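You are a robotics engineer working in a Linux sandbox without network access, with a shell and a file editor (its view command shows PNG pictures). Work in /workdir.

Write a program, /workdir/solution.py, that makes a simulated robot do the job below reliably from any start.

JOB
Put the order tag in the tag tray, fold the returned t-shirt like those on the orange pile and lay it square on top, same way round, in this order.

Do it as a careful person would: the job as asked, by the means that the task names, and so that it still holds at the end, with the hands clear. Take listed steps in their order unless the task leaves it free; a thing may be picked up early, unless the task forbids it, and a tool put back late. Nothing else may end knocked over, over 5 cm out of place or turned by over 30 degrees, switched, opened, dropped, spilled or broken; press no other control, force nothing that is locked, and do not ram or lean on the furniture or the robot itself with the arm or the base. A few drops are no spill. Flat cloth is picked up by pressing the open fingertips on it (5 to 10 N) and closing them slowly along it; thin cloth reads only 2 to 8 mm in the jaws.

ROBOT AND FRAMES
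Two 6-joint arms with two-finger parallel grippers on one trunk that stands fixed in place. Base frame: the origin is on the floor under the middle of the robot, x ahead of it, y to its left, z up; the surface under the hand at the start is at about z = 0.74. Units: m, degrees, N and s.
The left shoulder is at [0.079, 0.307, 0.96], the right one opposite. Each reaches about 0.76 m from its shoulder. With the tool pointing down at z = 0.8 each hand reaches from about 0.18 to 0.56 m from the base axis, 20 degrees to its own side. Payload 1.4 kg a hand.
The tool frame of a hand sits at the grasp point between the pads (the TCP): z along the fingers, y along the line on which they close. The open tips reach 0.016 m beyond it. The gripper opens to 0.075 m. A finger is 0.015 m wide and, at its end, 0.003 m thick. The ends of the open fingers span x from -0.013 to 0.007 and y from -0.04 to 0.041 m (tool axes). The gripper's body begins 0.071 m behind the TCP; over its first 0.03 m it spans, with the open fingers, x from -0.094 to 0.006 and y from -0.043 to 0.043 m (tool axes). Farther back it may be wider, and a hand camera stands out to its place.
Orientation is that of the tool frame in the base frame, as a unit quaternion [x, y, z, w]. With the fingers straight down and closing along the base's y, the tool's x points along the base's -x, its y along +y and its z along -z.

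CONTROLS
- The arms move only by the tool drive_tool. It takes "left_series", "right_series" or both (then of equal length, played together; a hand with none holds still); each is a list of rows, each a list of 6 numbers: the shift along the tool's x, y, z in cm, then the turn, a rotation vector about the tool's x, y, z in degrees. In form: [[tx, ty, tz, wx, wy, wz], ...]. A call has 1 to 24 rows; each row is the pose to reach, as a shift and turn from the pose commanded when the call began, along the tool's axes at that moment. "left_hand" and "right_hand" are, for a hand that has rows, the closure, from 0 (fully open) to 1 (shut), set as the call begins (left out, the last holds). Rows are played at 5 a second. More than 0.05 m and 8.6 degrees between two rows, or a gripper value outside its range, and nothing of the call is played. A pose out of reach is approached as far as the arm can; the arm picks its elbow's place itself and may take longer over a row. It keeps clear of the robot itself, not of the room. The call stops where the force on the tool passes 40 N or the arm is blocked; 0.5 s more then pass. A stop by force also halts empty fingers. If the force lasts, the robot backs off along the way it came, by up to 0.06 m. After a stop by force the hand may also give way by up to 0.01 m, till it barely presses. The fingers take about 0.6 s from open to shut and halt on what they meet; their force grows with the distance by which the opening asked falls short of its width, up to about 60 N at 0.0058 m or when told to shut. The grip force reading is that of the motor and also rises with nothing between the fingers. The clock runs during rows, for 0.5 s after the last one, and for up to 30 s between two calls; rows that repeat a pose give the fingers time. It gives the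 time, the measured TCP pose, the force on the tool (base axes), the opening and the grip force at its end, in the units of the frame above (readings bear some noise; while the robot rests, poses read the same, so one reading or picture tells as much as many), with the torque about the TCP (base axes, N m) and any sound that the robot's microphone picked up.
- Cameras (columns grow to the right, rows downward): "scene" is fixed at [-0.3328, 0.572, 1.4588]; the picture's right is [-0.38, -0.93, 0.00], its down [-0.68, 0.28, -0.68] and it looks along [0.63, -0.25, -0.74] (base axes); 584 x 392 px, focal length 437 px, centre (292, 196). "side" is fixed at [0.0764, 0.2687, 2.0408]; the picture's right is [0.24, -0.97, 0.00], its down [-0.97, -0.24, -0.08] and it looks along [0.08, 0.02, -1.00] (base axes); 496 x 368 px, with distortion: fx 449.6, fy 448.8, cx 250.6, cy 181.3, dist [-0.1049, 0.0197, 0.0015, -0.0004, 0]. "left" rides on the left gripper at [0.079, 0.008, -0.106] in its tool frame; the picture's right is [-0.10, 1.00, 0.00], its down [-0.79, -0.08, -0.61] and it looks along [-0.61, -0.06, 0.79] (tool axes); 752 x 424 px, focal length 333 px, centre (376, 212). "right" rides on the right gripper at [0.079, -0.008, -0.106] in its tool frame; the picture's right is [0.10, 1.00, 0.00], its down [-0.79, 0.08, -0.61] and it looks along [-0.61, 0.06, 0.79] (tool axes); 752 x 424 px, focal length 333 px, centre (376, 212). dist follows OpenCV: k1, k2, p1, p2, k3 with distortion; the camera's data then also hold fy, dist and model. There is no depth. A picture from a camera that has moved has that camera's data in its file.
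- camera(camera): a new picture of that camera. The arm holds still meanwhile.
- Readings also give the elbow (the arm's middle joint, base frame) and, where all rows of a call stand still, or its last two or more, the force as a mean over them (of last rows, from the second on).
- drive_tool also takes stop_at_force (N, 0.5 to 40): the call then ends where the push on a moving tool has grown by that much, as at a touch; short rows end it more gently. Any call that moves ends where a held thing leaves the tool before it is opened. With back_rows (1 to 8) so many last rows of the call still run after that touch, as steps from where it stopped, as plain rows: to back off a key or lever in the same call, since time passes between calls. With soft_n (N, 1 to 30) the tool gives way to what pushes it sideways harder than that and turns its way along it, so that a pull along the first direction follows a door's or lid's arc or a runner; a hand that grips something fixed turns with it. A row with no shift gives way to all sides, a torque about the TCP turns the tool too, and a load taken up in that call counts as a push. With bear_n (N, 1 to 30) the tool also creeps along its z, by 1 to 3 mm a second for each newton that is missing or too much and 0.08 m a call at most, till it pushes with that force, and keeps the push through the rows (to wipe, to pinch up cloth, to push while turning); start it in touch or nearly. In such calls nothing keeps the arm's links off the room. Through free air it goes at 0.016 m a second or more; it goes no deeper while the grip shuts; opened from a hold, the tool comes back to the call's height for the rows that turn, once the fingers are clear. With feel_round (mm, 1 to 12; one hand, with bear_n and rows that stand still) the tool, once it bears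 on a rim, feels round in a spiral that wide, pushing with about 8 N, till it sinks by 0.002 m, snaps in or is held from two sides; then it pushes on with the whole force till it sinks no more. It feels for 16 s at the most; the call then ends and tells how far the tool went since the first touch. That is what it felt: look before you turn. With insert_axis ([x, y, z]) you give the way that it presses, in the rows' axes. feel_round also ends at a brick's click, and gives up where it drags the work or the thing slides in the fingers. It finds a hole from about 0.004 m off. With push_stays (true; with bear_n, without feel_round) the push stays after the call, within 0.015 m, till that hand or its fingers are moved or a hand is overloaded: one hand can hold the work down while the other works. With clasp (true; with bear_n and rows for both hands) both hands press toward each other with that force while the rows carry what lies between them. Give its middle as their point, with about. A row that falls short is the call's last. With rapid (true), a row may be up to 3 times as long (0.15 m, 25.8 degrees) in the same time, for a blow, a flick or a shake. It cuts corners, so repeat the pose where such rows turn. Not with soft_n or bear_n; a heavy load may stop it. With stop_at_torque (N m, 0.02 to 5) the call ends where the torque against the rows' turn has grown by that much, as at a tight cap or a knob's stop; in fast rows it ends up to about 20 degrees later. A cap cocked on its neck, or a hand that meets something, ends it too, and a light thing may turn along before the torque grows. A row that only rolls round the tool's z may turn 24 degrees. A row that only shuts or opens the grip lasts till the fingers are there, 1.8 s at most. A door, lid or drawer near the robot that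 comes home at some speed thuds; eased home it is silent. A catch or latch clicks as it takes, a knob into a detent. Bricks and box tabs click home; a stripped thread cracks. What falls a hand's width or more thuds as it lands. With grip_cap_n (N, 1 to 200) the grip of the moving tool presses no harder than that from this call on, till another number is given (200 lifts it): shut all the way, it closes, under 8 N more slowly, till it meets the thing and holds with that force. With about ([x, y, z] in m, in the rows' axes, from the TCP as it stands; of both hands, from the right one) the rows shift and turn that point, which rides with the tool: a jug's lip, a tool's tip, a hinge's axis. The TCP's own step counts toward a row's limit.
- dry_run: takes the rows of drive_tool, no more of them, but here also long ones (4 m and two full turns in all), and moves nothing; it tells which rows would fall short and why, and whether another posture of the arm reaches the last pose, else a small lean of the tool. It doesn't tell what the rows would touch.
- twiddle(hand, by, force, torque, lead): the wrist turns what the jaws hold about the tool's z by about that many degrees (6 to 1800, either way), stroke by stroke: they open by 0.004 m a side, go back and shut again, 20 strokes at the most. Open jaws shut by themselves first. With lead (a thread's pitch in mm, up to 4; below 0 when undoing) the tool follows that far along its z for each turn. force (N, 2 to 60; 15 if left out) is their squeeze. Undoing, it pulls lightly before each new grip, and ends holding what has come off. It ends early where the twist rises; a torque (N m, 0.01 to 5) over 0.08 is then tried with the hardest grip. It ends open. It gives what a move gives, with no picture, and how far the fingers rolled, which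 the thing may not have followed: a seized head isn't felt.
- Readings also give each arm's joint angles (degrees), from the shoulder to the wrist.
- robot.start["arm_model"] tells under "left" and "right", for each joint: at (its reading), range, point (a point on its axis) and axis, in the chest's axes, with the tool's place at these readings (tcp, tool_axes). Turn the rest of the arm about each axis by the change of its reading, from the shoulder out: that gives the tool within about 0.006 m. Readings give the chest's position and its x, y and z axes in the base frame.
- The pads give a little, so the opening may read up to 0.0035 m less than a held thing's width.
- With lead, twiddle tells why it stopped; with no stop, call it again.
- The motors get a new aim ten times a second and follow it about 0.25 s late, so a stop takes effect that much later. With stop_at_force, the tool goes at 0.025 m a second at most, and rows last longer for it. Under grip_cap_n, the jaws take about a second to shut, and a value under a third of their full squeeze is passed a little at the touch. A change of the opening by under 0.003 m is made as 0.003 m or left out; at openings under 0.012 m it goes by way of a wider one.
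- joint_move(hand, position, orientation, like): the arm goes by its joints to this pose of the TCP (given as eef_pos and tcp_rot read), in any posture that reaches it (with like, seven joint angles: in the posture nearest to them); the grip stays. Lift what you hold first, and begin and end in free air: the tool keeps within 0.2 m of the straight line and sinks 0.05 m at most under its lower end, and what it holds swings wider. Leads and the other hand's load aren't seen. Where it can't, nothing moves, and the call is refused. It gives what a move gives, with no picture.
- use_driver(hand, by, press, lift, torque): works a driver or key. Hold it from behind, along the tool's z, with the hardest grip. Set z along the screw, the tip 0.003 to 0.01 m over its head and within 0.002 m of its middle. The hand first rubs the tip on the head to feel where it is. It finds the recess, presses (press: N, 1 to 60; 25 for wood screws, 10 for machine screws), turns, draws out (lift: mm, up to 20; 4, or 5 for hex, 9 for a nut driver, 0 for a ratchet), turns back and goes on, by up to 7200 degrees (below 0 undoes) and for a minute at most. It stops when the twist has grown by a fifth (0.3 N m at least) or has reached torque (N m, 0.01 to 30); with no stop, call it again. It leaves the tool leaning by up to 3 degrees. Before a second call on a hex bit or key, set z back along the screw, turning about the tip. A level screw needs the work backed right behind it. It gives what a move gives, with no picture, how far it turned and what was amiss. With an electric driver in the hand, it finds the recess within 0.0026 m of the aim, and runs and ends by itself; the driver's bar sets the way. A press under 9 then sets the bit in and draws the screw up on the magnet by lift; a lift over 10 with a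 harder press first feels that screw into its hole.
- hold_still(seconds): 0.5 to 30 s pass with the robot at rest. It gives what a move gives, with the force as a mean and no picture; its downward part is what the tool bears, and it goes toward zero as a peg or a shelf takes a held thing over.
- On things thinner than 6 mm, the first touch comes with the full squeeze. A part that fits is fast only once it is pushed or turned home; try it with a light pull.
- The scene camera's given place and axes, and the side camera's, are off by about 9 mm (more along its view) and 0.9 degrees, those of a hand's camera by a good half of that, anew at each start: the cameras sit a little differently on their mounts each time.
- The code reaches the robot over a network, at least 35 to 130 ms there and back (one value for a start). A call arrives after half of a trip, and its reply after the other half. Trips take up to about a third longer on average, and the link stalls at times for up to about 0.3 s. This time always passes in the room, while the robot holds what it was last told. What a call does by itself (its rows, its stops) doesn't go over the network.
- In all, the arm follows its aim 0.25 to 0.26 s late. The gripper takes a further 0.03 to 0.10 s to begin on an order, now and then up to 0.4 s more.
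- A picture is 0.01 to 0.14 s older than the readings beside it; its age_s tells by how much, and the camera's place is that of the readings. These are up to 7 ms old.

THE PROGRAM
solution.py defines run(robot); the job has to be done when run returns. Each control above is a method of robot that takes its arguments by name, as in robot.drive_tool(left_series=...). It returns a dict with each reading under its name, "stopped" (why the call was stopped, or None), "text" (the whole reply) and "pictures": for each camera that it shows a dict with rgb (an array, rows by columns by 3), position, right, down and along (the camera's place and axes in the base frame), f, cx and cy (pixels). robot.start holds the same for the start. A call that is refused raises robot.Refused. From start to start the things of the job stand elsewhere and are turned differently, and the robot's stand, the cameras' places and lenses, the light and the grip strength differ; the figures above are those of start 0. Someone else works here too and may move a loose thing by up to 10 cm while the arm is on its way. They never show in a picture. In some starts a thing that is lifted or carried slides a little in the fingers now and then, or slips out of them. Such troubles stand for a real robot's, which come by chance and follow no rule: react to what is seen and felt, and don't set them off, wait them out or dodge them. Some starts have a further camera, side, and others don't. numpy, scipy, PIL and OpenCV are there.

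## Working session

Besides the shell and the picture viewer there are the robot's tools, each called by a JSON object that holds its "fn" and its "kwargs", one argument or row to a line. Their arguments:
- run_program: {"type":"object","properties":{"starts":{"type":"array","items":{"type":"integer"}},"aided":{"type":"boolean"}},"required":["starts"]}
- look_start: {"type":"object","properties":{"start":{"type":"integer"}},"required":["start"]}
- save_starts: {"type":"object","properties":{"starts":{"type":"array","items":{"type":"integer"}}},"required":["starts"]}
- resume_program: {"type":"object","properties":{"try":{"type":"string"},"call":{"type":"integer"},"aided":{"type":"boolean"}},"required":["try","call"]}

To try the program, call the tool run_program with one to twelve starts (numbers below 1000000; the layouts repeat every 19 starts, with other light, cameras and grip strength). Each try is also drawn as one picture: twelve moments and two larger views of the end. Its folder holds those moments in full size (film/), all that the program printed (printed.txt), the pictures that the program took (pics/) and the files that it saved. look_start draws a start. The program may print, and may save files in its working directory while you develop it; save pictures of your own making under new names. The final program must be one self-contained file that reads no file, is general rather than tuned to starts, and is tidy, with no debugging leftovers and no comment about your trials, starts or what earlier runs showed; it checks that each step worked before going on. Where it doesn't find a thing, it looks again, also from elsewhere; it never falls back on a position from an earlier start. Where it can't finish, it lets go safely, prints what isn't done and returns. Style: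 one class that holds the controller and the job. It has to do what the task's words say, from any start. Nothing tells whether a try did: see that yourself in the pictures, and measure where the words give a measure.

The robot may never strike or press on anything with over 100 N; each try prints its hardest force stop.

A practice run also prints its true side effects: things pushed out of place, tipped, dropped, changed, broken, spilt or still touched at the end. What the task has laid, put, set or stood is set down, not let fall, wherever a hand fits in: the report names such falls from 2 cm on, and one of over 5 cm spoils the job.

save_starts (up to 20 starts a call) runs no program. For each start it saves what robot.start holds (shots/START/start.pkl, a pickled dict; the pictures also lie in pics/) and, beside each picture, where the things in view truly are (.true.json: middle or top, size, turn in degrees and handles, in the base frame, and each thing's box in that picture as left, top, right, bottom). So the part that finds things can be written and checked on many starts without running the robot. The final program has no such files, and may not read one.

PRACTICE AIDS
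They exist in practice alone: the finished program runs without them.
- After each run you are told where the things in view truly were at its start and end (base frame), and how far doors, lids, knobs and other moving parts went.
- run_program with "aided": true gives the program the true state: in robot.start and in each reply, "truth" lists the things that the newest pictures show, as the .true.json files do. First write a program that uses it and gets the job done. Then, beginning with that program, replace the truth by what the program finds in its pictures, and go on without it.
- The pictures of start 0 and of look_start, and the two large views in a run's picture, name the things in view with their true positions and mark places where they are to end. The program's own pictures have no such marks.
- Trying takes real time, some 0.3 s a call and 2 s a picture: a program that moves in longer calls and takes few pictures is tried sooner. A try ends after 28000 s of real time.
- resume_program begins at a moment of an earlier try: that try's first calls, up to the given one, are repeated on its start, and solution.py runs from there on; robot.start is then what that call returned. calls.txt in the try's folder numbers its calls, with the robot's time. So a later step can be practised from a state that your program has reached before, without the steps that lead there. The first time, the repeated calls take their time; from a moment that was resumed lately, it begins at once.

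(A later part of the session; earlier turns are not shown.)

```bash
cd /workdir && cat src/c_tag.py && sed -n 1,260p src/d_cloth.py
```

```text
    def nearer_hand(self, place):
        return min(HANDS, key=lambda hand: self.radius(hand, place[:2]))

    def look_for(self, thing):
        """Find a thing afresh, where it was last seen or else all round; the pictures that show it."""
        if thing in self.places:
            place = self.places[thing]
            hand = self.nearer_hand(place)
            views = [self.peek(hand, self.lookout(hand, place, swing, 0.14, 0.26, -2 * swing)) for swing in (-10, 10)]
            if self.locate(views, thing):
                return views
        views = []
        for hand, side in zip(HANDS, (1, -1)):
            views += [self.peek(hand, self.raised(hand, side * azimuth, radius, 0.3))
                      for azimuth, radius in ((-50, 0.2), (-20, 0.33), (10, 0.2), (40, 0.33), (80, 0.2))]
            self.rest([hand])
        views += [self.shoot(camera) for camera in self.fixed_cameras]
        if not self.locate(views, thing):
            raise RuntimeError(f'the {thing} is not to be seen')
        return views

    # ------------------------------------------------------------------- the tag

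    def grip_width(self, hand):
        return self.reading[hand + '_grip_width']

    def correct(self, hand, pose):
        """A pose shifted to make up for how far the hand now trails its command."""
        miss = self.aimed(hand)[0] - self.actual(hand)[0]
        return pose[0] + np.clip(miss, -0.008, 0.008), pose[1]

    def tag_grasp(self, hands):
        """The hand and pose that take the tag most squarely, across its width if possible."""
        tag, options = self.places['tag'], []
        for hand, quarter in itertools.product(hands, range(4)):
            heading = tag[2] + 90 * quarter
            pose = self.level_stance(hand, self.point(tag, 0.02), [heading])
            if pose is None:
                continue
            fingers = tag[:2] + np.outer([-0.042, 0.042], self.direction(heading + 90))
            cramped = max(0, 0.012 - min(self.outside(box, fingers).min() for box in self.obstacles()))
            cost = (self.angle_between(pose[1], self.attitude(heading)) + 40 * (quarter % 2) + 5000 * cramped
                    + 0.1 * abs(self.wrap(heading - self.azimuth(hand, tag)))
                    + 500 * max(0, self.radius(hand, self.places['tray'][:2]) - 0.55))
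            options.append((cost, hand, pose))
        if not options:
            raise RuntimeError('the tag is out of reach')
        return min(options, key=lambda option: option[0])[1:]

    def pick_tag(self):
        """The hand that now holds the tag, or None."""
        hand = self.tag_grasp(HANDS)[0]
        for _ in range(4):
            before = self.places['tag']
            position, axes = self.tag_grasp([hand])[1]
            self.travel(hand, self.lean(hand, position + 0.06 * UP, axes), 0.1, FULL_OPENING, 0.235)
            if not self.locate([self.shoot(hand)], 'tag'):
                return None
            after = self.places['tag']
            if np.linalg.norm(after[:2] - before[:2]) < 0.012 and abs(self.wrap(after[2] - before[2], 180)) < 8:
                break
        position = self.point(self.places['tag'], 0.02)
        self.move({hand: [(position + 0.035 * UP, axes)]}, 0.1)
        if self.move({hand: [self.correct(hand, (position, axes))]}, 0.08):
            self.set_jaws([hand], 0.0, grip_cap_n=25)
        self.holding[hand] = 0.03 < self.grip_width(hand) < 0.068
        if self.holding[hand]:
            return hand
        self.set_jaws([hand], FULL_OPENING)
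        return None

    def tray_stance(self, hand, grasp):
        """A pose that sets the tag down in the tray, leaning as nearly as possible as in the grasp."""
        tray, options = self.places['tray'], []
        inward = -self.direction(self.azimuth(hand, tray))
        for shift, turn in itertools.product((0.0, 0.018), range(-90, 91, 15)):
            axes = self.turn(2, self.azimuth(hand, tray) + turn - self.bearing(grasp[:, 1]) + 90) @ grasp
            pose = self.lean(hand, self.point(tray[:2] + shift * inward, 0.026), axes)
            if pose is not None:
                lean = self.angle_between(axes, pose[1])
                options.append((lean + 100 * shift + 0.02 * abs(turn),
                                (pose[0] + 0.02 * np.sin(np.radians(lean)) * UP, pose[1])))
        if not options:
            raise RuntimeError('the tray is out of reach')
        return min(options, key=lambda option: option[0])[1]

    def carry_tag(self, hand):
        grasp, width = self.aimed(hand)[1], self.grip_width(hand)
        for _ in range(4):
            before = self.places['tray']
            position, axes = self.tray_stance(hand, grasp)
            above = self.lean(hand, self.point(position, 0.075), axes)
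            if not self.move({hand: self.way_over(hand, above, 0.075)}, 0.15) or self.grip_width(hand) < 0.02:
                break
            if not self.locate([self.shoot(camera) for camera in (hand, *self.fixed_cameras)], 'tray'):
                self.places['tray'] = before
            if np.linalg.norm(self.places['tray'][:2] - before[:2]) < 0.015:
                self.move({hand: [self.correct(hand, (position, axes))]}, 0.08)
                break
        self.holding[hand] = False
        self.set_jaws([hand], min(FULL_OPENING, width + 0.014))
        position, axes = self.aimed(hand)
        self.move({hand: [self.lean(hand, self.point(position, 0.1), axes)]}, 0.15)

    def put_tag_in_tray(self):
        for _ in range(6):
            self.look_for('tray')
            self.look_for('tag')
            if self.outside(self.box_of('tray'), self.places['tag']) < -0.02:
                return
            hand = self.pick_tag()
            if hand:
                self.carry_tag(hand)
                self.places['tag'] = self.places['tray']
        raise RuntimeError('the tag is not in the tray')

    # -------------------------------------------------------- seeing the t-shirt

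    def clearance(self, points, things=('tray', 'pile')):
        """How far points are from things."""
        return np.minimum.reduce([np.ones(np.shape(points)[:-1]), *(self.outside(box, points) for box in self.obstacles(things))])

    def room(self, points, things=('tray', 'pile')):
        """How far points are from the table's edge and from things."""
        return np.minimum(-self.outside(self.table, points), self.clearance(points, things))

    def chart(self, views, height=0.005):
        """The t-shirt from above: cells that some picture shows as cloth and none as table."""
        grid = self.grid((-0.1, -0.9), (1.0, 0.8), CELL)
        seen = []
        for view in views:
            labels = view['labels'].copy()
            for thing in ('tray', 'pile'):
                corners = self.solid(thing, self.places[thing])
                corners[:, :2] += 0.12 * (corners[:, :2] - self.places[thing][:2])
                pixels = self.pixels_of(view, corners)
                if np.abs(pixels).max() < 5000:
                    hidden = cv2.fillConvexPoly(np.zeros_like(labels), cv2.convexHull(pixels.astype(np.int32)), 1)
                    labels[(hidden > 0) & (labels != TABLE)] = OTHER
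            seen.append(self.sample(view, labels, grid, height))
        seen = np.array(seen)
        cloth = ((seen == CLOTH) | (seen == PRINT)).any(axis=0) & ~(seen == TABLE).any(axis=0)
        cloth = self.morph(cloth & (self.outside(self.table, grid) < 0.002), cv2.MORPH_OPEN, 3)
        outlines = self.outlines(self.morph(cloth, cv2.MORPH_CLOSE, 5))
        if not outlines or max(map(cv2.contourArea, outlines)) * CELL ** 2 < 0.003:
            return None
        outline = max(outlines, key=cv2.contourArea)
        mask = cv2.fillPoly(np.zeros(cloth.shape, np.uint8), [outline], 1) > 0
        printed = self.morph(mask, cv2.MORPH_ERODE, 3) & ((seen == PRINT).sum(axis=0) > 0.5 * (seen == CLOTH).sum(axis=0))
        return {'grid': grid, 'mask': mask, 'points': grid[mask], 'print': grid[printed], 'views': views,
                'outline': grid[outline[:, 1], outline[:, 0]], 'middle': grid[mask].mean(axis=0),
                'area': mask.sum() * CELL ** 2, 'height': height}

    def watch(self, middle, height=0.005):
        """Look at the t-shirt, thought to lie round a place, from several sides."""
        for attempt in range(3):
            views = []
            for hand in HANDS:
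                if self.radius(hand, middle) < 0.75 or attempt:
                    for swing, distance in ((-12, 0.36), (12, 0.2)) if hand == 'left' else ((12, 0.36), (-12, 0.2)):
                        views.append(self.peek(hand, self.lookout(hand, middle, swing * (1 + 2 * attempt), distance)))
                self.rest([hand])
            shirt = self.chart(views + [self.shoot(camera) for camera in self.fixed_cameras], height)
            if shirt and (attempt or np.linalg.norm(shirt['middle'] - middle) < 0.2):
                return shirt
            middle = shirt['middle'] if shirt else middle
        raise RuntimeError('the t-shirt is not to be seen')

    @staticmethod
    def tip(shirt, spot):
        """A point of the outline, with the way into the cloth and the share of cloth round it."""
        near = shirt['points'][np.linalg.norm(shirt['points'] - spot, axis=1) < 0.04]
        inward = near.mean(axis=0) - spot
        return {'at': spot, 'inward': inward / np.linalg.norm(inward), 'cover': len(near) * CELL ** 2 / (np.pi * 0.04 ** 2)}

    def tips(self, shirt):
        """The corners of the outline, sharpest first."""
        found = []
        for tip in sorted((self.tip(shirt, spot) for spot in shirt['outline'][::2]), key=lambda tip: tip['cover']):
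            if tip['cover'] < 0.4 and all(np.linalg.norm(tip['at'] - other['at']) > 0.06 for other in found):
                found.append(tip)
        return found

    def edge_near(self, shirt, spot):
        """The point of the cloth's edge that is nearest to a spot, and the way into the cloth there."""
        outline = shirt['outline']
        index = np.linalg.norm(outline - spot, axis=1).argmin()
        piece = outline[np.arange(index - 6, index + 7) % len(outline)]
        middle = piece.mean(axis=0)
        along, inward = np.linalg.svd(piece - middle)[2]
        near = shirt['points'][np.linalg.norm(shirt['points'] - middle, axis=1) < 0.02]
        return middle + along * (along @ (outline[index] - middle)), inward * np.sign(inward @ (near.mean(axis=0) - middle))

    @staticmethod
    def beyond(polygon, points):
        """How far points lie outside a polygon; negative within it."""
        edges = np.roll(polygon, -1, axis=0) - polygon
        spans = np.asarray(points)[..., None, :] - polygon
        shares = np.clip((spans * edges).sum(axis=-1) / (edges ** 2).sum(axis=-1), 0, 1)
        distances = np.linalg.norm(spans - shares[..., None] * edges, axis=-1).min(axis=-1)
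        angles = np.degrees(np.arctan2(spans[..., 1], spans[..., 0]))
        winding = ShirtFolder.wrap(np.roll(angles, -1, axis=-1) - angles).sum(axis=-1)
        return np.where(np.abs(winding) > 180, -distances, distances)

    def fit(self, shirt, polygon, place):
        """The place (x, y, turn), near a given one, at which a pattern's outline best agrees with the cloth's."""
        outline = self.thinned(shirt['outline'], 250)
        terms = [(np.arange(3), lambda place: 1000 * self.beyond(polygon, self.to_local(place, outline)), 0.05)]
        return self.adjust(place, np.array([0.02, 0.02, 5]), terms, np.geomspace(15, 5, 6))

    @staticmethod
    def sun_on(shirt):
        """Where the print is, if most of it shows; else None."""
        return np.median(shirt['print'], axis=0) if len(shirt['print']) * CELL ** 2 > 0.002 else None

    def recognise(self, shirt):
        """The place of the hem's middle and the way to the collar, for cloth that lies more or less open."""
        step, centre = 4 * CELL, np.array([0.21, 0.0])
        window = self.grid((-0.4, -0.4), (0.405, 0.405), step) + centre
        body = self.beyond(BODY, window) / step
        whole = np.minimum(self.beyond(SHIRT, window) / step, body)
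        # Cloth counts for a place within the pattern and against it outside, most of all near the hem's edges.
        worth = np.select([whole > 0, body > 0, window[..., 0] > 0.25], [np.maximum(0.5 - 0.8 * whole, -2), 0.6, 0.7], 1.0)
        worth = (worth - 2 * body * np.exp(-body ** 2 / 4) * (window[..., 0] < 0.18)).astype(np.float32)
        cloth = cv2.resize(shirt['mask'].astype(np.float32), None, fx=0.25, fy=0.25, interpolation=cv2.INTER_AREA)
        spots, sun = shirt['grid'][0, 0] + step * (self.grid((0, 0), cloth.shape, 1) + 0.375), self.sun_on(shirt)
        best = (-np.inf, None)
        for turn in range(0, 360, 6):
            turned = cv2.warpAffine(worth, cv2.getRotationMatrix2D((40, 40), turn, 1), worth.shape,
                                    borderMode=cv2.BORDER_REPLICATE)
            score = cv2.filter2D(cloth, -1, turned, borderType=cv2.BORDER_CONSTANT)
            if sun is not None:
                misses = np.linalg.norm(spots + self.to_base((0, 0, turn), SHIRT_SUN - centre) - sun, axis=-1)
                score = score + 150 / (1 + (misses / 0.03) ** 2)
            if score.max() > best[0]:
                best = score.max(), np.r_[self.to_base((*spots.reshape(-1, 2)[score.argmax()], turn), -centre), turn]
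        return best[1]

    def corners(self, shirt, place):
        """The tips that stand for the hem's ends and the sleeves, in turn round the cloth, each with a cost for doubt."""
        local, found = self.to_local(place, shirt['outline']), []
        for side, part in ((-1, 'hem'), (-1, 'sleeve'), (1, 'sleeve'), (1, 'hem')):
            corner, outward, slack = ((0.0, 0.155), (-1.0, 1.0), 0.025) if part == 'hem' else ((0.31, 0.21), (0.3, 1.0), 0.045)
            index = (local * [1, side] @ outward).argmax()
            doubt = max(0.0, np.linalg.norm(local[index] * [1, side] - corner) / slack - 1)
            found.append({**self.tip(shirt, shirt['outline'][index]), 'part': part, 'doubt': 0.6 * doubt})
        return found

    def realign(self, hand, shirt, spot):
        """How far from its charted place a hand's camera, close by, sees the cloth's edge round a spot."""
        view = self.shoot(hand)
        table = self.morph(self.morph(view['labels'] == TABLE, cv2.MORPH_OPEN, 3), cv2.MORPH_DILATE, 11)
        edge = np.vstack(self.outlines(self.morph(view['labels'] == CLOTH, cv2.MORPH_OPEN, 5)) + [np.zeros((0, 2), int)])
        points = self.on_plane(view, self.rays_of(view, edge[table[edge[:, 1], edge[:, 0]]]), shirt['height'])
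        points = self.thinned(points[np.linalg.norm(points - spot, axis=1) < 0.1], 80)
        if len(points) < 20:
            return np.zeros(2)
        outline = shirt['outline'][::3]
        terms = [(np.arange(2), lambda shift: 1000 * self.beyond(outline, points - shift), 2 / len(points))]
        return self.adjust(np.zeros(2), np.full(2, 0.004), terms, np.geomspace(25, 5, 6))

    # ------------------------------------------------------------ handling cloth

    def pinch_margin(self, hand, points, things=('tray', 'pile')):
        """Roughly how far within a hand's reach for a pinch the points lie."""
        radius = self.radius(hand, points)
        return np.minimum.reduce([PINCH_REACH - radius, radius - 0.18, self.outside(MOUNTING_PLATE, points) - 0.075,
                                  -self.outside(self.table, points) - 0.01, self.clearance(points, things) - 0.045])

    def pinch_choices(self, hand, spot, heading):
        """All poses with level fingertips at a spot, best first, each with a cost for leaning and for its heading."""
        if self.room(spot, ['pile']) < 0.008 or self.clearance(spot, ['tray']) < 0.04:
            return []
        azimuth, choices = self.azimuth(hand, spot), []
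        for swing, tilt in itertools.product(range(-105, 106, 15), range(-28, 45, 8)):
            axes = self.attitude(azimuth + swing, tilt)
            pose = self.point(spot, 0) - FINGER_TIP * axes[:, 2], axes
            if all(self.reaches(hand, pose[0] + rise * UP, axes) for rise in (-0.004, 0.04)):
                choices.append((abs(self.wrap(azimuth + swing - heading, 180)) + abs(tilt) + 0.1 * abs(swing), pose))
        return sorted(choices, key=lambda choice: choice[0])

    def best_ways(self, choices):
        """Of each hand's ways, given with their costs, the cheapest that leave the arms room; or None."""
        if not all(choices.values()):
            return None
        if len(choices) == 1:
            return {hand: min(choice, key=lambda option: option[0])[1] for hand, choice in choices.items()}
        left, right = (np.array([[self.balls(hand, pose) for pose in way] for _, way in choices[hand]]) for hand in HANDS)
        gaps = np.array([(np.linalg.norm(balls[:, :, None, :3] - right[:, :, None, :, :3], axis=-1)
                          - balls[:, :, None, 3] - right[:, :, None, :, 3]).min(axis=(1, 2, 3)) for balls in left])
        costs = np.add.outer(*([cost for cost, _ in choices[hand]] for hand in HANDS))
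        best = np.unravel_index((costs - 4000 * np.minimum(gaps, 0.04) + 1e4 * (gaps < ARMS_GAP)).argmin(), gaps.shape)
        return {hand: choices[hand][index][1] for hand, index in zip(HANDS, best)} if gaps[best] >= ARMS_GAP else None

    def holding_at(self, hand, tip, axes):
        """The pose with the fingertips at a point that differs least from these axes, or None."""
        for twist in (0, -12, 12, -24, 24, -36, 36, -50, 50):
            pose = tip - FINGER_TIP * axes[:, 2], self.turn(2, twist) @ axes
            for _ in range(2):
                pose = pose and self.lean(hand, tip - FINGER_TIP * pose[1][:, 2], pose[1])
            if pose:
                return pose
        return None

    def plan_hold(self, tips, turns, heading):
        """Ways that pinch at each hand's first point and lead the tips through the others, turned as asked; or None."""
        choices = {}
        for hand, points in tips.items():
            choices[hand] = []
            for cost, first in self.pinch_choices(hand, points[0][:2], heading)[:40]:
                way, strain = [first], []
                for tip, turn in zip(points[1:], turns[1:]):
                    way.append(self.holding_at(hand, tip, turn @ first[1]))
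                    if way[-1] is None or self.angle_between(way[-1][1], way[-2][1]) > 75:
                        break
                    strain.append(self.angle_between(way[-1][1], turn @ first[1]))
                else:
                    choices[hand].append((cost + np.mean(strain) + strain[-1], way))
        return self.best_ways(choices)

    def shifted(self, hand, pose, shift):
        """A pose moved by a level shift, and leaned if it then has to."""
        return self.lean(hand, pose[0] + np.r_[shift, 0], pose[1]) or pose

    def hover(self, poses, opening):
        """Take empty hands to poses near each other, one after the other."""
        if len(poses) == 1:
            self.travel(*next(iter(poses.items())), 0.1, opening)
            return
        second = max(poses, key=lambda hand: self.gap_on_way(hand, self.way_over(hand, poses[hand], 0.1),
                                                             poses[self.other(hand)]))
        self.travel(self.other(second), poses[self.other(second)], 0.1, opening)
        self.travel(second, poses[second], 0.1, opening, make_way=False)

    def close_on_cloth(self, aims, force):
        """Come down on the cloth, bear on it and shut the fingers."""
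        self.move({hand: [(position + 0.014 * UP, axes)] for hand, (position, axes) in aims.items()}, 0.12)
        self.move({hand: [self.correct(hand, (position + 0.005 * UP, axes))] for hand, (position, axes) in aims.items()}, 0.1)
        self.holding.update(dict.fromkeys(aims, True))
        light = list(aims)
        for _ in range(4):
            self.move({hand: [self.aimed(hand)] * 3 for hand in light}, bear_n=force)
            light = [hand for hand in light if self.reading[hand + '_wrist_force'][2] < 4]
            if not light:
                break
        self.set_jaws(aims, 0.0, bear_n=force, grip_cap_n=60)

    def pinch(self, poses, shirt, opening=0.04):
        """Pinch the cloth at a pose for each hand; the corrections of the aims, or None if one got none."""
        self.hover({hand: self.lean(hand, position + 0.05 * UP, axes) for hand, (position, axes) in poses.items()}, opening)
        shifts = {hand: self.realign(hand, shirt, position[:2]) for hand, (position, _) in poses.items()}
        if max(map(np.linalg.norm, shifts.values())) > 0.035:
            return None
        for attempt in range(3):
            aims = {}
            for hand, (position, axes) in poses.items():
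                inward = shirt['middle'] - position[:2]
                # Leaning fingers slide forward as they bear down, so they start a little short.
                aims[hand] = self.shifted(hand, (position, axes), shifts[hand] - 0.018 * axes[:2, 2]
                                          + 0.005 * attempt * inward / np.linalg.norm(inward))
            self.close_on_cloth(aims, 6 + attempt)
            poses = {hand: pose for hand, pose in poses.items() if not self.has_cloth(hand)}
            if not poses:
                return shifts
            self.move({hand: [(aims[hand][0] + 0.025 * UP, aims[hand][1])] for hand in poses}, 0.12)
            self.set_jaws(poses, opening + 0.008 * (attempt + 1))
        return None

    def has_cloth(self, hand):
        return self.grip_width(hand) > 0.0008

    def let_go(self, hands, stroke=None, opening=0.025):
        """Open the fingers, stroke the pinched end flat if asked to, and draw them up out of the cloth."""
        self.set_jaws(hands, opening)
        if stroke:
```

```bash
cd /workdir && sed -n 260,510p src/d_cloth.py && cat src/e_fold.py
```

```text
        if stroke:
            self.move(stroke, 0.1)
        self.holding.update(dict.fromkeys(hands, False))
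        self.raise_hands(hands, 0.07)

    def set_down(self):
        """Lower whatever the hands hold, hanging cloth on a free part of the table, and let go."""
        full = [hand for hand in HANDS if self.holding[hand] and self.has_cloth(hand)]
        hands = [hand for hand in full if self.aimed(hand)[0][2] > TABLE_Z + 0.16]
        if hands:
            self.part_arms()
        if len(hands) == 2:
            end = self.plan_lay(0.3, 0.2, 0.15)
            self.lay_out(min(self.hands_apart(), 0.45), end, 0.2)
        elif hands:
            hand = hands[0]
            self.let_go([self.other(hand)])
            self.travel(self.other(hand), self.rest_pose(self.other(hand)), 0.2, make_way=False)
            self.trail(hand, [])
        else:
            for hand in full:
                position, axes = self.aimed(hand)
                self.move({hand: [(self.point(position, min(position[2] - TABLE_Z, 0.025)), axes)]}, 0.1, stop_at_force=10)
        if any(self.holding.values()):
            self.let_go([hand for hand in HANDS if self.holding[hand]], opening=0.06)

    def pair(self, middle, facing, width, height):
        """Poses of both hands side by side, on a line across the direction that they face."""
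        poses = {}
        for hand, side in zip(HANDS, (0.5, -0.5)):
            spot = np.asarray(middle) + side * width * self.direction(facing + 90)
            roll = np.clip(0.7 * self.wrap(facing - self.azimuth(hand, spot)), -50, 50)
            poses[hand] = self.stance(hand, self.point(spot, height), roll)
        return poses

    def move_pair(self, steps, **options):
        poses = [pose for pose in (self.pair(*step) for step in steps) if all(pose.values())]
        return bool(poses) and self.move({hand: [pose[hand] for pose in poses] for hand in HANDS}, **options)

    # ----------------------------------------------------------------- spreading

    def hands_apart(self):
        return np.linalg.norm(self.actual('left')[0] - self.actual('right')[0])

    def hanging_place(self):
        """Where the hands hold the cloth up: ahead of the robot, well over the table."""
        spots = np.c_[np.full(41, 0.44), np.linspace(-0.2, 0.2, 41)]
        return spots[(np.minimum(self.room(spots), 0.16) - 0.1 * np.abs(spots[:, 1])).argmax()]

    def plan_lift(self, poses, centre):
        """Waypoints that raise two pinches and turn them square to the robot without the arms' meeting; or None."""
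        left, right = (poses[hand][0][:2] for hand in HANDS)
        middle, facing = (left + right) / 2, self.wrap(self.bearing(left - right) - 90)
        width, high, best = max(0.22, np.linalg.norm(left - right) - 0.02), self.hanging_place(), (ARMS_GAP, None)
        for turns, heights in (((0.8, 0.45), (0.22, 0.38)), ((0.6, 0.25), (0.14, 0.3)), ((0.55, 0.1), (0.07, 0.15))):
            steps = [self.pair((middle + centre) / 2, turns[0] * facing, width, heights[0]),
                     self.pair((centre + high) / 2, turns[1] * facing, width, heights[1]),
                     self.pair(high, 0.0, width, HANG_HEIGHT)]
            ways = {hand: [(position, axes), self.lean(hand, position + 0.04 * UP, axes),
                           *(step[hand] for step in steps if all(step.values()))] for hand, (position, axes) in poses.items()}
            gap = all(steps[-1].values()) and min(self.least_gap(ways), 0.04)
            if gap > best[0]:
                best = gap, {hand: way[1:] for hand, way in ways.items()}
        return best[1]

    def lift_and_stretch(self, ways):
        """Raise both pinches, part them till the cloth is taut and shake it; the taut width, or None if it slipped."""
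        high, width = self.hanging_place(), np.linalg.norm(ways['left'][-1][0] - ways['right'][-1][0])
        if not self.move(ways):
            return None
        while width - self.hands_apart() < 0.015:
            width += 0.035
            if width > 0.6 or not self.move_pair([(high, 0.0, width, HANG_HEIGHT)]):
                return None
        width = self.hands_apart() - 0.012
        shaken = self.move_pair([(high, 0.0, width, HANG_HEIGHT - dip) for dip in (0, 0.09, 0, 0.09, 0, 0)], speed=0.6)
        return width if shaken and all(map(self.has_cloth, HANDS)) else None

    def best_lay(self, facings, rate):
        """The best rating of a lay and its end (x, y, facing); rate gets a function from the lay's frame to the base's."""
        ends = self.grid((0.1, -0.5), (0.72, 0.5), 0.01).reshape(-1, 2)
        scores = np.array([rate(lambda ahead, across: ends + self.to_base((0, 0, facing), (ahead, across)), facing)
                           - 1e-4 * abs(facing) for facing in facings])
        facing, end = np.unravel_index(scores.argmax(), scores.shape)
        return scores.max(), np.array([*ends[end], facings[facing]])

    def plan_lay(self, width, depth, margin=0.03, hem=None):
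        """Where the hands end that lay cloth ahead of them, or behind them, so that its far tips can be pinched next;
        or the hem's ends, if the hem hangs from a hand."""
        def rate(at, facing):
            room = np.minimum.reduce([self.room(at(ahead, across)) for ahead in np.linspace(0, depth, 5)
                                      for across in np.linspace(-1, 1, 7) * (0.02 + (width + ahead / depth * (0.33 - width)) / 2)])
            reach = np.minimum.reduce([part for hand, side in SIDES.items() for part in (
                self.pinch_margin(hand, at(0, side * width / 2), ()) + 0.02,
                -self.outside(self.table, at(0, side * width / 2)) - margin,
                HIGH_REACH - self.radius(hand, at(depth, side * width / 2)))])
            if hem is None:
                wanted = [(hand, depth - 0.02, side * 0.135) for hand, side in SIDES.items()]
            else:
                across = SIDES[hem] * (width / 2 - 0.01)
                wanted = [(hem, max(depth - 0.04, 0), across), (self.other(hem), min(depth + 0.04, 0), across)]
            onward = np.minimum(*(self.pinch_margin(hand, at(ahead, across)) for hand, ahead, across in wanted))
            return (np.minimum(room, 0.03) + 3 * np.minimum(reach, 0.0) + 0.5 * np.minimum(onward, 0.04)
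                    + 1.5 * np.minimum(onward, 0.01) + 5e-4 * min(SIDES.get(hem, 0) * facing, 30))
        return self.best_lay(np.arange(-60.0, 61.0, 7.5), rate)[1]

    def plan_final_lay(self, things=('tray', 'pile')):
        """A rating of the best lay for folding, by the hem and with the collar towards the robot, and its end."""
        def rate(at, _):
            def least(measure, alongs, acrosses):
                return np.minimum.reduce([measure(at(-along, across)) for along in alongs for across in acrosses])

            def inside(points):
                return -self.outside(self.table, points)
            body = least(lambda points: self.clearance(points, things), np.linspace(-0.02, 0.38, 6), np.linspace(-0.157, 0.157, 5))
            sleeves = least(lambda points: self.room(points, things), (0.23, 0.31), (-0.22, 0.22))
            lying = np.minimum(least(inside, (0, 0.38), (-0.09, 0.09)) - 0.015, least(inside, (0.32,), (0,)) - 0.07)
            near = least(lambda points: self.outside(MOUNTING_PLATE, points) - 0.05, (0.41,), (-0.075, 0.075))
            far = np.minimum.reduce([reach - self.radius(hand, at(along, side * across)) for hand, side in SIDES.items()
                                     for reach, along, across in ((PINCH_REACH, -0.005, 0.146), (0.68, 0.015, 0.06),
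                                                                  (PINCH_REACH, -0.38, 0.075))])
            return (np.minimum(body - 0.045, 0) + 0.3 * np.minimum(sleeves - 0.02, 0) + np.minimum(lying, 0)
                    + 2 * np.minimum(near, 0) + 2 * np.minimum(far, 0)
                    + 0.15 * np.minimum(far, 0.03) + 0.1 * np.minimum(np.minimum(near, lying), 0.04))
        return self.best_lay(np.arange(-45.0, 46.0, 5.0), rate)

    @staticmethod
    def descent(run, length):
        """Distances from the end and heights by which a hand lays down cloth that hangs from it."""
        return [(run, length + 0.02), *np.linspace((run - 0.012, min(run, length) - 0.01), (0.025, 0.028), 6), (0.0, 0.02)]

    def lay_out(self, width, end, depth):
        """Lay the hanging cloth so that it ends ahead of the hands by a depth, or behind them if that is negative."""
        way, length = np.sign(depth) * self.direction(end[2]), abs(depth)
        run = max([run for run in np.arange(0.1, length + 0.02, 0.01)
                   if all(self.pair(end[:2] + (run + 0.01) * way, end[2], width, length + 0.02).values())], default=0.1)
        if not self.move_pair([(end[:2] + run * way, end[2], width, HANG_HEIGHT - 0.04)], speed=0.15):
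            return False
        self.call('hold_still', seconds=1.0)
        if not self.move_pair([(end[:2] + along * way, end[2], width, height) for along, height in self.descent(run, length)],
                              speed=0.18):
            return False
        self.let_go(HANDS, {hand: [self.shifted(hand, self.aimed(hand), -0.025 * way)] for hand in HANDS})
        return True

    def holds(self, shirt, place, tried):
        """Ways to hold the t-shirt by two tips, most promising first: the tips, the kind of hold and how to lay it."""
        options = [(4 - 3 * min(np.linalg.norm(left['at'] - right['at']), 0.3) + left['cover'] + right['cover'],
                    (left, right), 'any') for left, right in itertools.permutations(self.tips(shirt), 2)]
        corners = self.corners(shirt, place) if shirt['area'] > HEAP_AREA else []
        for index, step in itertools.product(range(len(corners)), (1, -1)):
            left, right = corners[index], corners[(index + step) % 4]
            # Taken clockwise, the side that lies on top hangs towards the robot.
            back_shows = (step == -1) == (self.sun_on(shirt) is None)
            kind = left['part'], right['part'], back_shows
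            options.append((LAYS_LEFT.get(kind, 1.15) + left['doubt'] + right['doubt'] + 0.4 * tried[kind], (left, right), kind))
        ranked = []
        for cost, (left, right), kind in options:
            across = self.wrap(self.bearing(left['at'] - right['at']) - 90)
            if abs(across) < 115 and np.linalg.norm(left['at'] - right['at']) > 0.16:
                ranked.append((cost + 0.3 * (across / 90) ** 2 + 0.15 * self.chance.random(), (left, right), across, kind))
        return [option[1:] for option in sorted(ranked, key=lambda option: option[0])]

    def plan_grasp(self, shirt, place, tried):
        """The best hold that the hands can take: its kind, the poses for pinching and the way up; or None."""
        for tips, across, kind in self.holds(shirt, place, tried):
            choices = {}
            for hand, tip in zip(HANDS, tips):
                spots = (tip['at'] + inset * tip['inward'] for inset in (0.022, 0.034, 0.046))
                choices[hand] = next(filter(None, (self.pinch_choices(hand, spot, 0.5 * across) for spot in spots)), [])
            ways = self.best_ways({hand: [(cost, [pose]) for cost, pose in choice] for hand, choice in choices.items()})
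            poses = ways and {hand: way[0] for hand, way in ways.items()}
            lift = poses and self.plan_lift(poses, shirt['middle'])
            if lift:
                return kind, poses, lift
        return None

    def trail(self, hand, way):
        """Lead the hand that holds the cloth along a way, then lay the cloth in a line where both can take its ends."""
        middles = self.grid((0.15, -0.5), (0.65, 0.5), 0.02).reshape(-1, 2)
        best = (-np.inf, None)
        for angle in np.arange(20.0, 161.0, 10.0):
            half = 0.2 * self.direction(angle)
            room = np.minimum.reduce([self.room(middles + share * half) for share in np.linspace(-1, 1, 9)]) - 0.08
            reach = np.minimum(self.pinch_margin('left', middles + half), self.pinch_margin('right', middles - half))
            score = np.minimum(room, 0.05) + 2 * np.minimum(reach, 0.08) - 1e-4 * abs(angle - 90) - 0.05 * np.abs(middles[:, 1])
            if score.max() > best[0]:
                best = score.max(), (middles[score.argmax()] - half, middles[score.argmax()] + half)
        start, end = best[1] if hand == 'left' else best[1][::-1]
        way = [*way, (start, 0.52), *((end + share * (start - end), 0.025 + 0.45 * share ** 0.9) for share in np.linspace(1, 0, 7))]
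        self.move({hand: [pose for pose in (self.stance(hand, self.point(*step)) for step in way) if pose]})
        self.let_go([hand])

    def fetch(self, shirt):
        """Lift the t-shirt with one hand, by a tip if one can be had, and lay it before both."""
        tips = [tip['at'] + 0.022 * tip['inward'] for tip in self.tips(shirt)]
        for spot in [*self.chance.permutation(tips), *self.chance.permutation(shirt['points'])[:100]]:
            hand = self.nearer_hand(spot)
            choices = self.pinch_margin(hand, spot) > 0 and self.pinch_choices(hand, spot, self.azimuth(hand, spot))
            if choices:
                if self.pinch({hand: choices[0][1]}, shirt):
                    self.trail(hand, [(spot, 0.07), ((spot + shirt['middle']) / 2, 0.25), (shirt['middle'], 0.45)])
                return
        raise RuntimeError('the t-shirt is out of reach')

    def lies_flat(self, shirt, place):
        """Whether the t-shirt lies face down with its collar towards the robot and its body spread out."""
        local = self.to_local(place, shirt['outline'])
        body = (local[:, 0] < 0.2) | (np.abs(local[:, 1]) < 0.1)
        return (np.percentile(np.abs(self.beyond(SHIRT, local[body])), 90) < 0.02 and shirt['area'] > 0.115
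                and abs(self.wrap(place[2])) > 120 and len(shirt['print']) * CELL ** 2 < 0.0008)

    def shake_out(self, shirt, place, tried):
        """Lift the t-shirt and lay it again, more open than it was; whether that was the lay for folding."""
        grasp = self.plan_grasp(shirt, place, tried)
        if grasp is None:
            self.fetch(shirt)
            return False
        kind, poses, lift = grasp
        tried[kind] += 1
        width = self.pinch(poses, shirt) and self.lift_and_stretch(lift)
        if not width:
            return False
        if kind == ('hem', 'hem', True) and width < 0.335:
            return self.lay_out(width, self.plan_final_lay()[1], -0.42)
        if kind != 'any' and kind[0] != kind[1] and 0.3 < width < 0.42:
            # Held by a side, it is laid face up, so that the hem's ends then come into the proper hands.
            depth = 0.34 if kind[2] else -0.34
            self.lay_out(width, self.plan_lay(width, depth, hem=HANDS[kind.index('hem')]), depth)
        else:
            depth, margin = (0.33, 0.03) if shirt['area'] > HEAP_AREA else (0.25, 0.12)
            self.lay_out(width, self.plan_lay(width, depth, margin), depth)
        return False

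    def spread(self, shirt):
        """Lay the t-shirt flat, face down, with its collar towards the robot; its chart and its place."""
        tried, place = collections.Counter(), self.recognise(shirt)
        for _ in range(MOST_LAYS):
            final = self.shake_out(shirt, place, tried)
            if any(self.holding.values()):
                self.set_down()
            shirt = self.watch(self.hanging_place())
            place = self.recognise(shirt)
            if final and self.lies_flat(shirt, self.fit(shirt, SHIRT, place)):
                return shirt, self.fit(shirt, SHIRT, place)
        raise RuntimeError('the t-shirt is not spread out')

    # ------------------------------------------------------------------- folding

    def plan_fold(self, spots, goals, onward, rest, arch):
        """Waypoints that turn the cloth over, in an arch from spots to goals, and end with a stroke onward; or None."""
        shares, lifts = np.array([0, 0.04, 0.2, 0.4, 0.6, 0.8, 1]), arch * np.array([0, 0.22, 0.66, 1, 1, 0.6, 0])
        for angle in (45, 20, 0):
            tips = {}
            for hand, spot in spots.items():
                run, low = goals[hand] - spot, rest + angle / 6000
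                tips[hand] = [self.point(spot + share * run, lift * np.linalg.norm(run) + share * low)
                              for share, lift in zip(shares, lifts)]
                tips[hand].append(self.point(goals[hand] + 0.03 * self.direction(onward), low))
            turns = [self.turn(2, onward) @ self.turn(1, share * angle) @ self.turn(2, -onward) for share in (*shares, 1)]
            ways = self.plan_hold(tips, turns, onward + 90)
            if ways:
                return ways
        return None

    def fold_over(self, ways, shirt, opening):
        """Pinch the cloth, turn it over, and stroke its end flat on letting go; whether it stayed in the fingers."""
        shifts = self.pinch({hand: way[0] for hand, way in ways.items()}, shirt, opening)
        if shifts:
            ways = {hand: [(position + np.r_[shifts[hand], 0], axes) for position, axes in way]
                    for hand, way in ways.items()}
        held = shifts and self.move({hand: way[1:-1] for hand, way in ways.items()}, 0.15)
        self.let_go(ways, held and {hand: way[-1:] for hand, way in ways.items()}, 0.02)
        return bool(held)

    def mirrored(self, shirt, place, side, along, crease):
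        """The spot to pinch on a side's edge, at a distance from the hem, and where it goes to fold on a crease."""
        local = self.to_local(place, shirt['outline'])
        near = local[np.abs(local[:, 0] - along) < 0.006]
        edge, inward = self.edge_near(shirt, self.to_base(place, near[(side * near[:, 1]).argmax()]))
        along, across = self.to_local(place, edge) * [1, side]
        return edge + 0.011 * inward, self.to_base(place, (along, side * (2 * crease - across + 0.014)))

    def flaps(self, shirt, place, side, crease):
        """The hem's end and the sleeve, as far as they stick out on a side: for each, the moves that would fold it in."""
        along, across = (self.to_local(place, shirt['points']) * [1, side]).T
        hem, found = np.percentile(along, 0.5), []
        if across[along < hem + 0.06].max() > crease + 0.022:
            found.append([self.mirrored(shirt, place, side, hem + inset, crease - 0.004) for inset in (0.025, 0.045, 0.07)])
        along, across = along[along > hem + 0.06], across[along > hem + 0.06]
        if across.max() > crease + 0.022:
            widest = along[across > across.max() - 0.03].mean()
            found.append([self.mirrored(shirt, place, side, max(widest - inset, hem + 0.03), crease) for inset in (0, 0.02, 0.04)])
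        return found

    def fold_flaps(self, shirt, flaps, onward):
        """Fold in a side's flaps, both at once if the hands reach them; False if they reach none."""
        choices = [dict(zip(hands, (move, flaps[1][0]))) for move in flaps[0] for hands in (HANDS, HANDS[::-1])
                   if len(flaps) == 2]
        choices += [{hand: move} for flap in flaps for move in flap
                    for hand in sorted(HANDS, key=lambda hand: self.radius(hand, move[0]))]
        for choice in choices:
            ways = self.plan_fold(*({hand: move[part] for hand, move in choice.items()} for part in (0, 1)),
                                  onward, 0.014, 0.42)
            if ways:
                self.fold_over(ways, shirt, 0.028)
                return True
        return False

    def fold_sides(self, shirt, place):
        """Fold in both sides till only a strip is left; its chart."""
        crease = FOLD_AT
        for side in (1, -1):
            for attempt in itertools.count():
                flaps = self.flaps(shirt, place, side, crease)
                if not flaps:
                    break
                if attempt == 4 or not self.fold_flaps(shirt, flaps, place[2] - 90 * side):
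                    raise RuntimeError('a side of the t-shirt is not folded in')
                shirt = self.watch(shirt['middle'])
            folded = np.percentile(side * self.to_local(place, shirt['points'])[:, 1], 98)
            crease = FOLD_AT + np.clip(FOLD_AT - folded, -0.008, 0.008)
        return shirt

    def corner_spots(self, shirt, place, inset, margin):
        """For each hand, a spot near its corner at the folded t-shirt's near end, to which a place's x axis points."""
        local, spots = self.to_local(place, shirt['points']), {}
        for hand, side in zip(HANDS, (-1, 1)):
            tail = local[local[:, 0] > np.percentile(local[:, 0], 99) - 0.06]
            across = side * (np.percentile(side * tail[:, 1], 97) - margin)
            along = local[np.abs(local[:, 1] - across) < 0.005, 0].max() - inset
            spots[hand] = self.to_base(place, (along, across))
        return spots

    def fold_half(self, shirt, place):
        """Bring the shoulders over to the hem with both hands; whether that was done."""
        for inset in (0.012, 0.025, 0.038):
            spots = self.corner_spots(shirt, place, inset, 0.016)
            goals = {hand: self.to_base(place, self.to_local(place, spot) * [1, 1.03] - [HALF_FOLD_RUN, 0])
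                     for hand, spot in spots.items()}
            ways = self.plan_fold(spots, goals, place[2] + 180, 0.025, 0.3)
            if ways:
                return self.fold_over(ways, shirt, 0.035)
        return False

    def fit_box(self, shirt, place, size):
        """The rectangle (x, y, turn, length, width) that agrees best with the folded t-shirt's outline."""
        outline = self.thinned(shirt['outline'], 250)
        terms = [(np.arange(5), lambda box: 1000 * self.outside(box, outline), 0.05)]
        return self.adjust([*shirt['middle'], place[2], *size[:2]], np.array([0.02, 0.02, 8, 0.03, 0.03]), terms,
                           np.geomspace(40, 6, 10))

    def is_neat(self, shirt, packet):
        """Whether the folded t-shirt is a rectangle of the pile's size."""
        return (np.abs(packet[3:5] - PACKET[:2]).max() < 0.035
                and np.percentile(self.outside(packet, shirt['outline']), 98) < 0.02)

    def fold(self, shirt, place):
        """Fold the spread t-shirt; its chart, and its rectangle with the collar towards x."""
        shirt = self.fold_sides(shirt, place)
        for _ in range(3):
            place = self.fit(shirt, STRIP, place)
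            if np.percentile(np.abs(self.beyond(STRIP, self.to_local(place, shirt['outline']))), 80) > 0.025:
                break
            self.fold_half(shirt, place)
            shirt = self.watch(self.to_base(place, (0.08, 0)), 0.012)
            packet = self.fit_box(shirt, (0, 0, self.wrap(place[2] + 180)), PACKET)
            if self.is_neat(shirt, packet):
                return shirt, packet
        raise RuntimeError('the t-shirt is not folded neatly')
```

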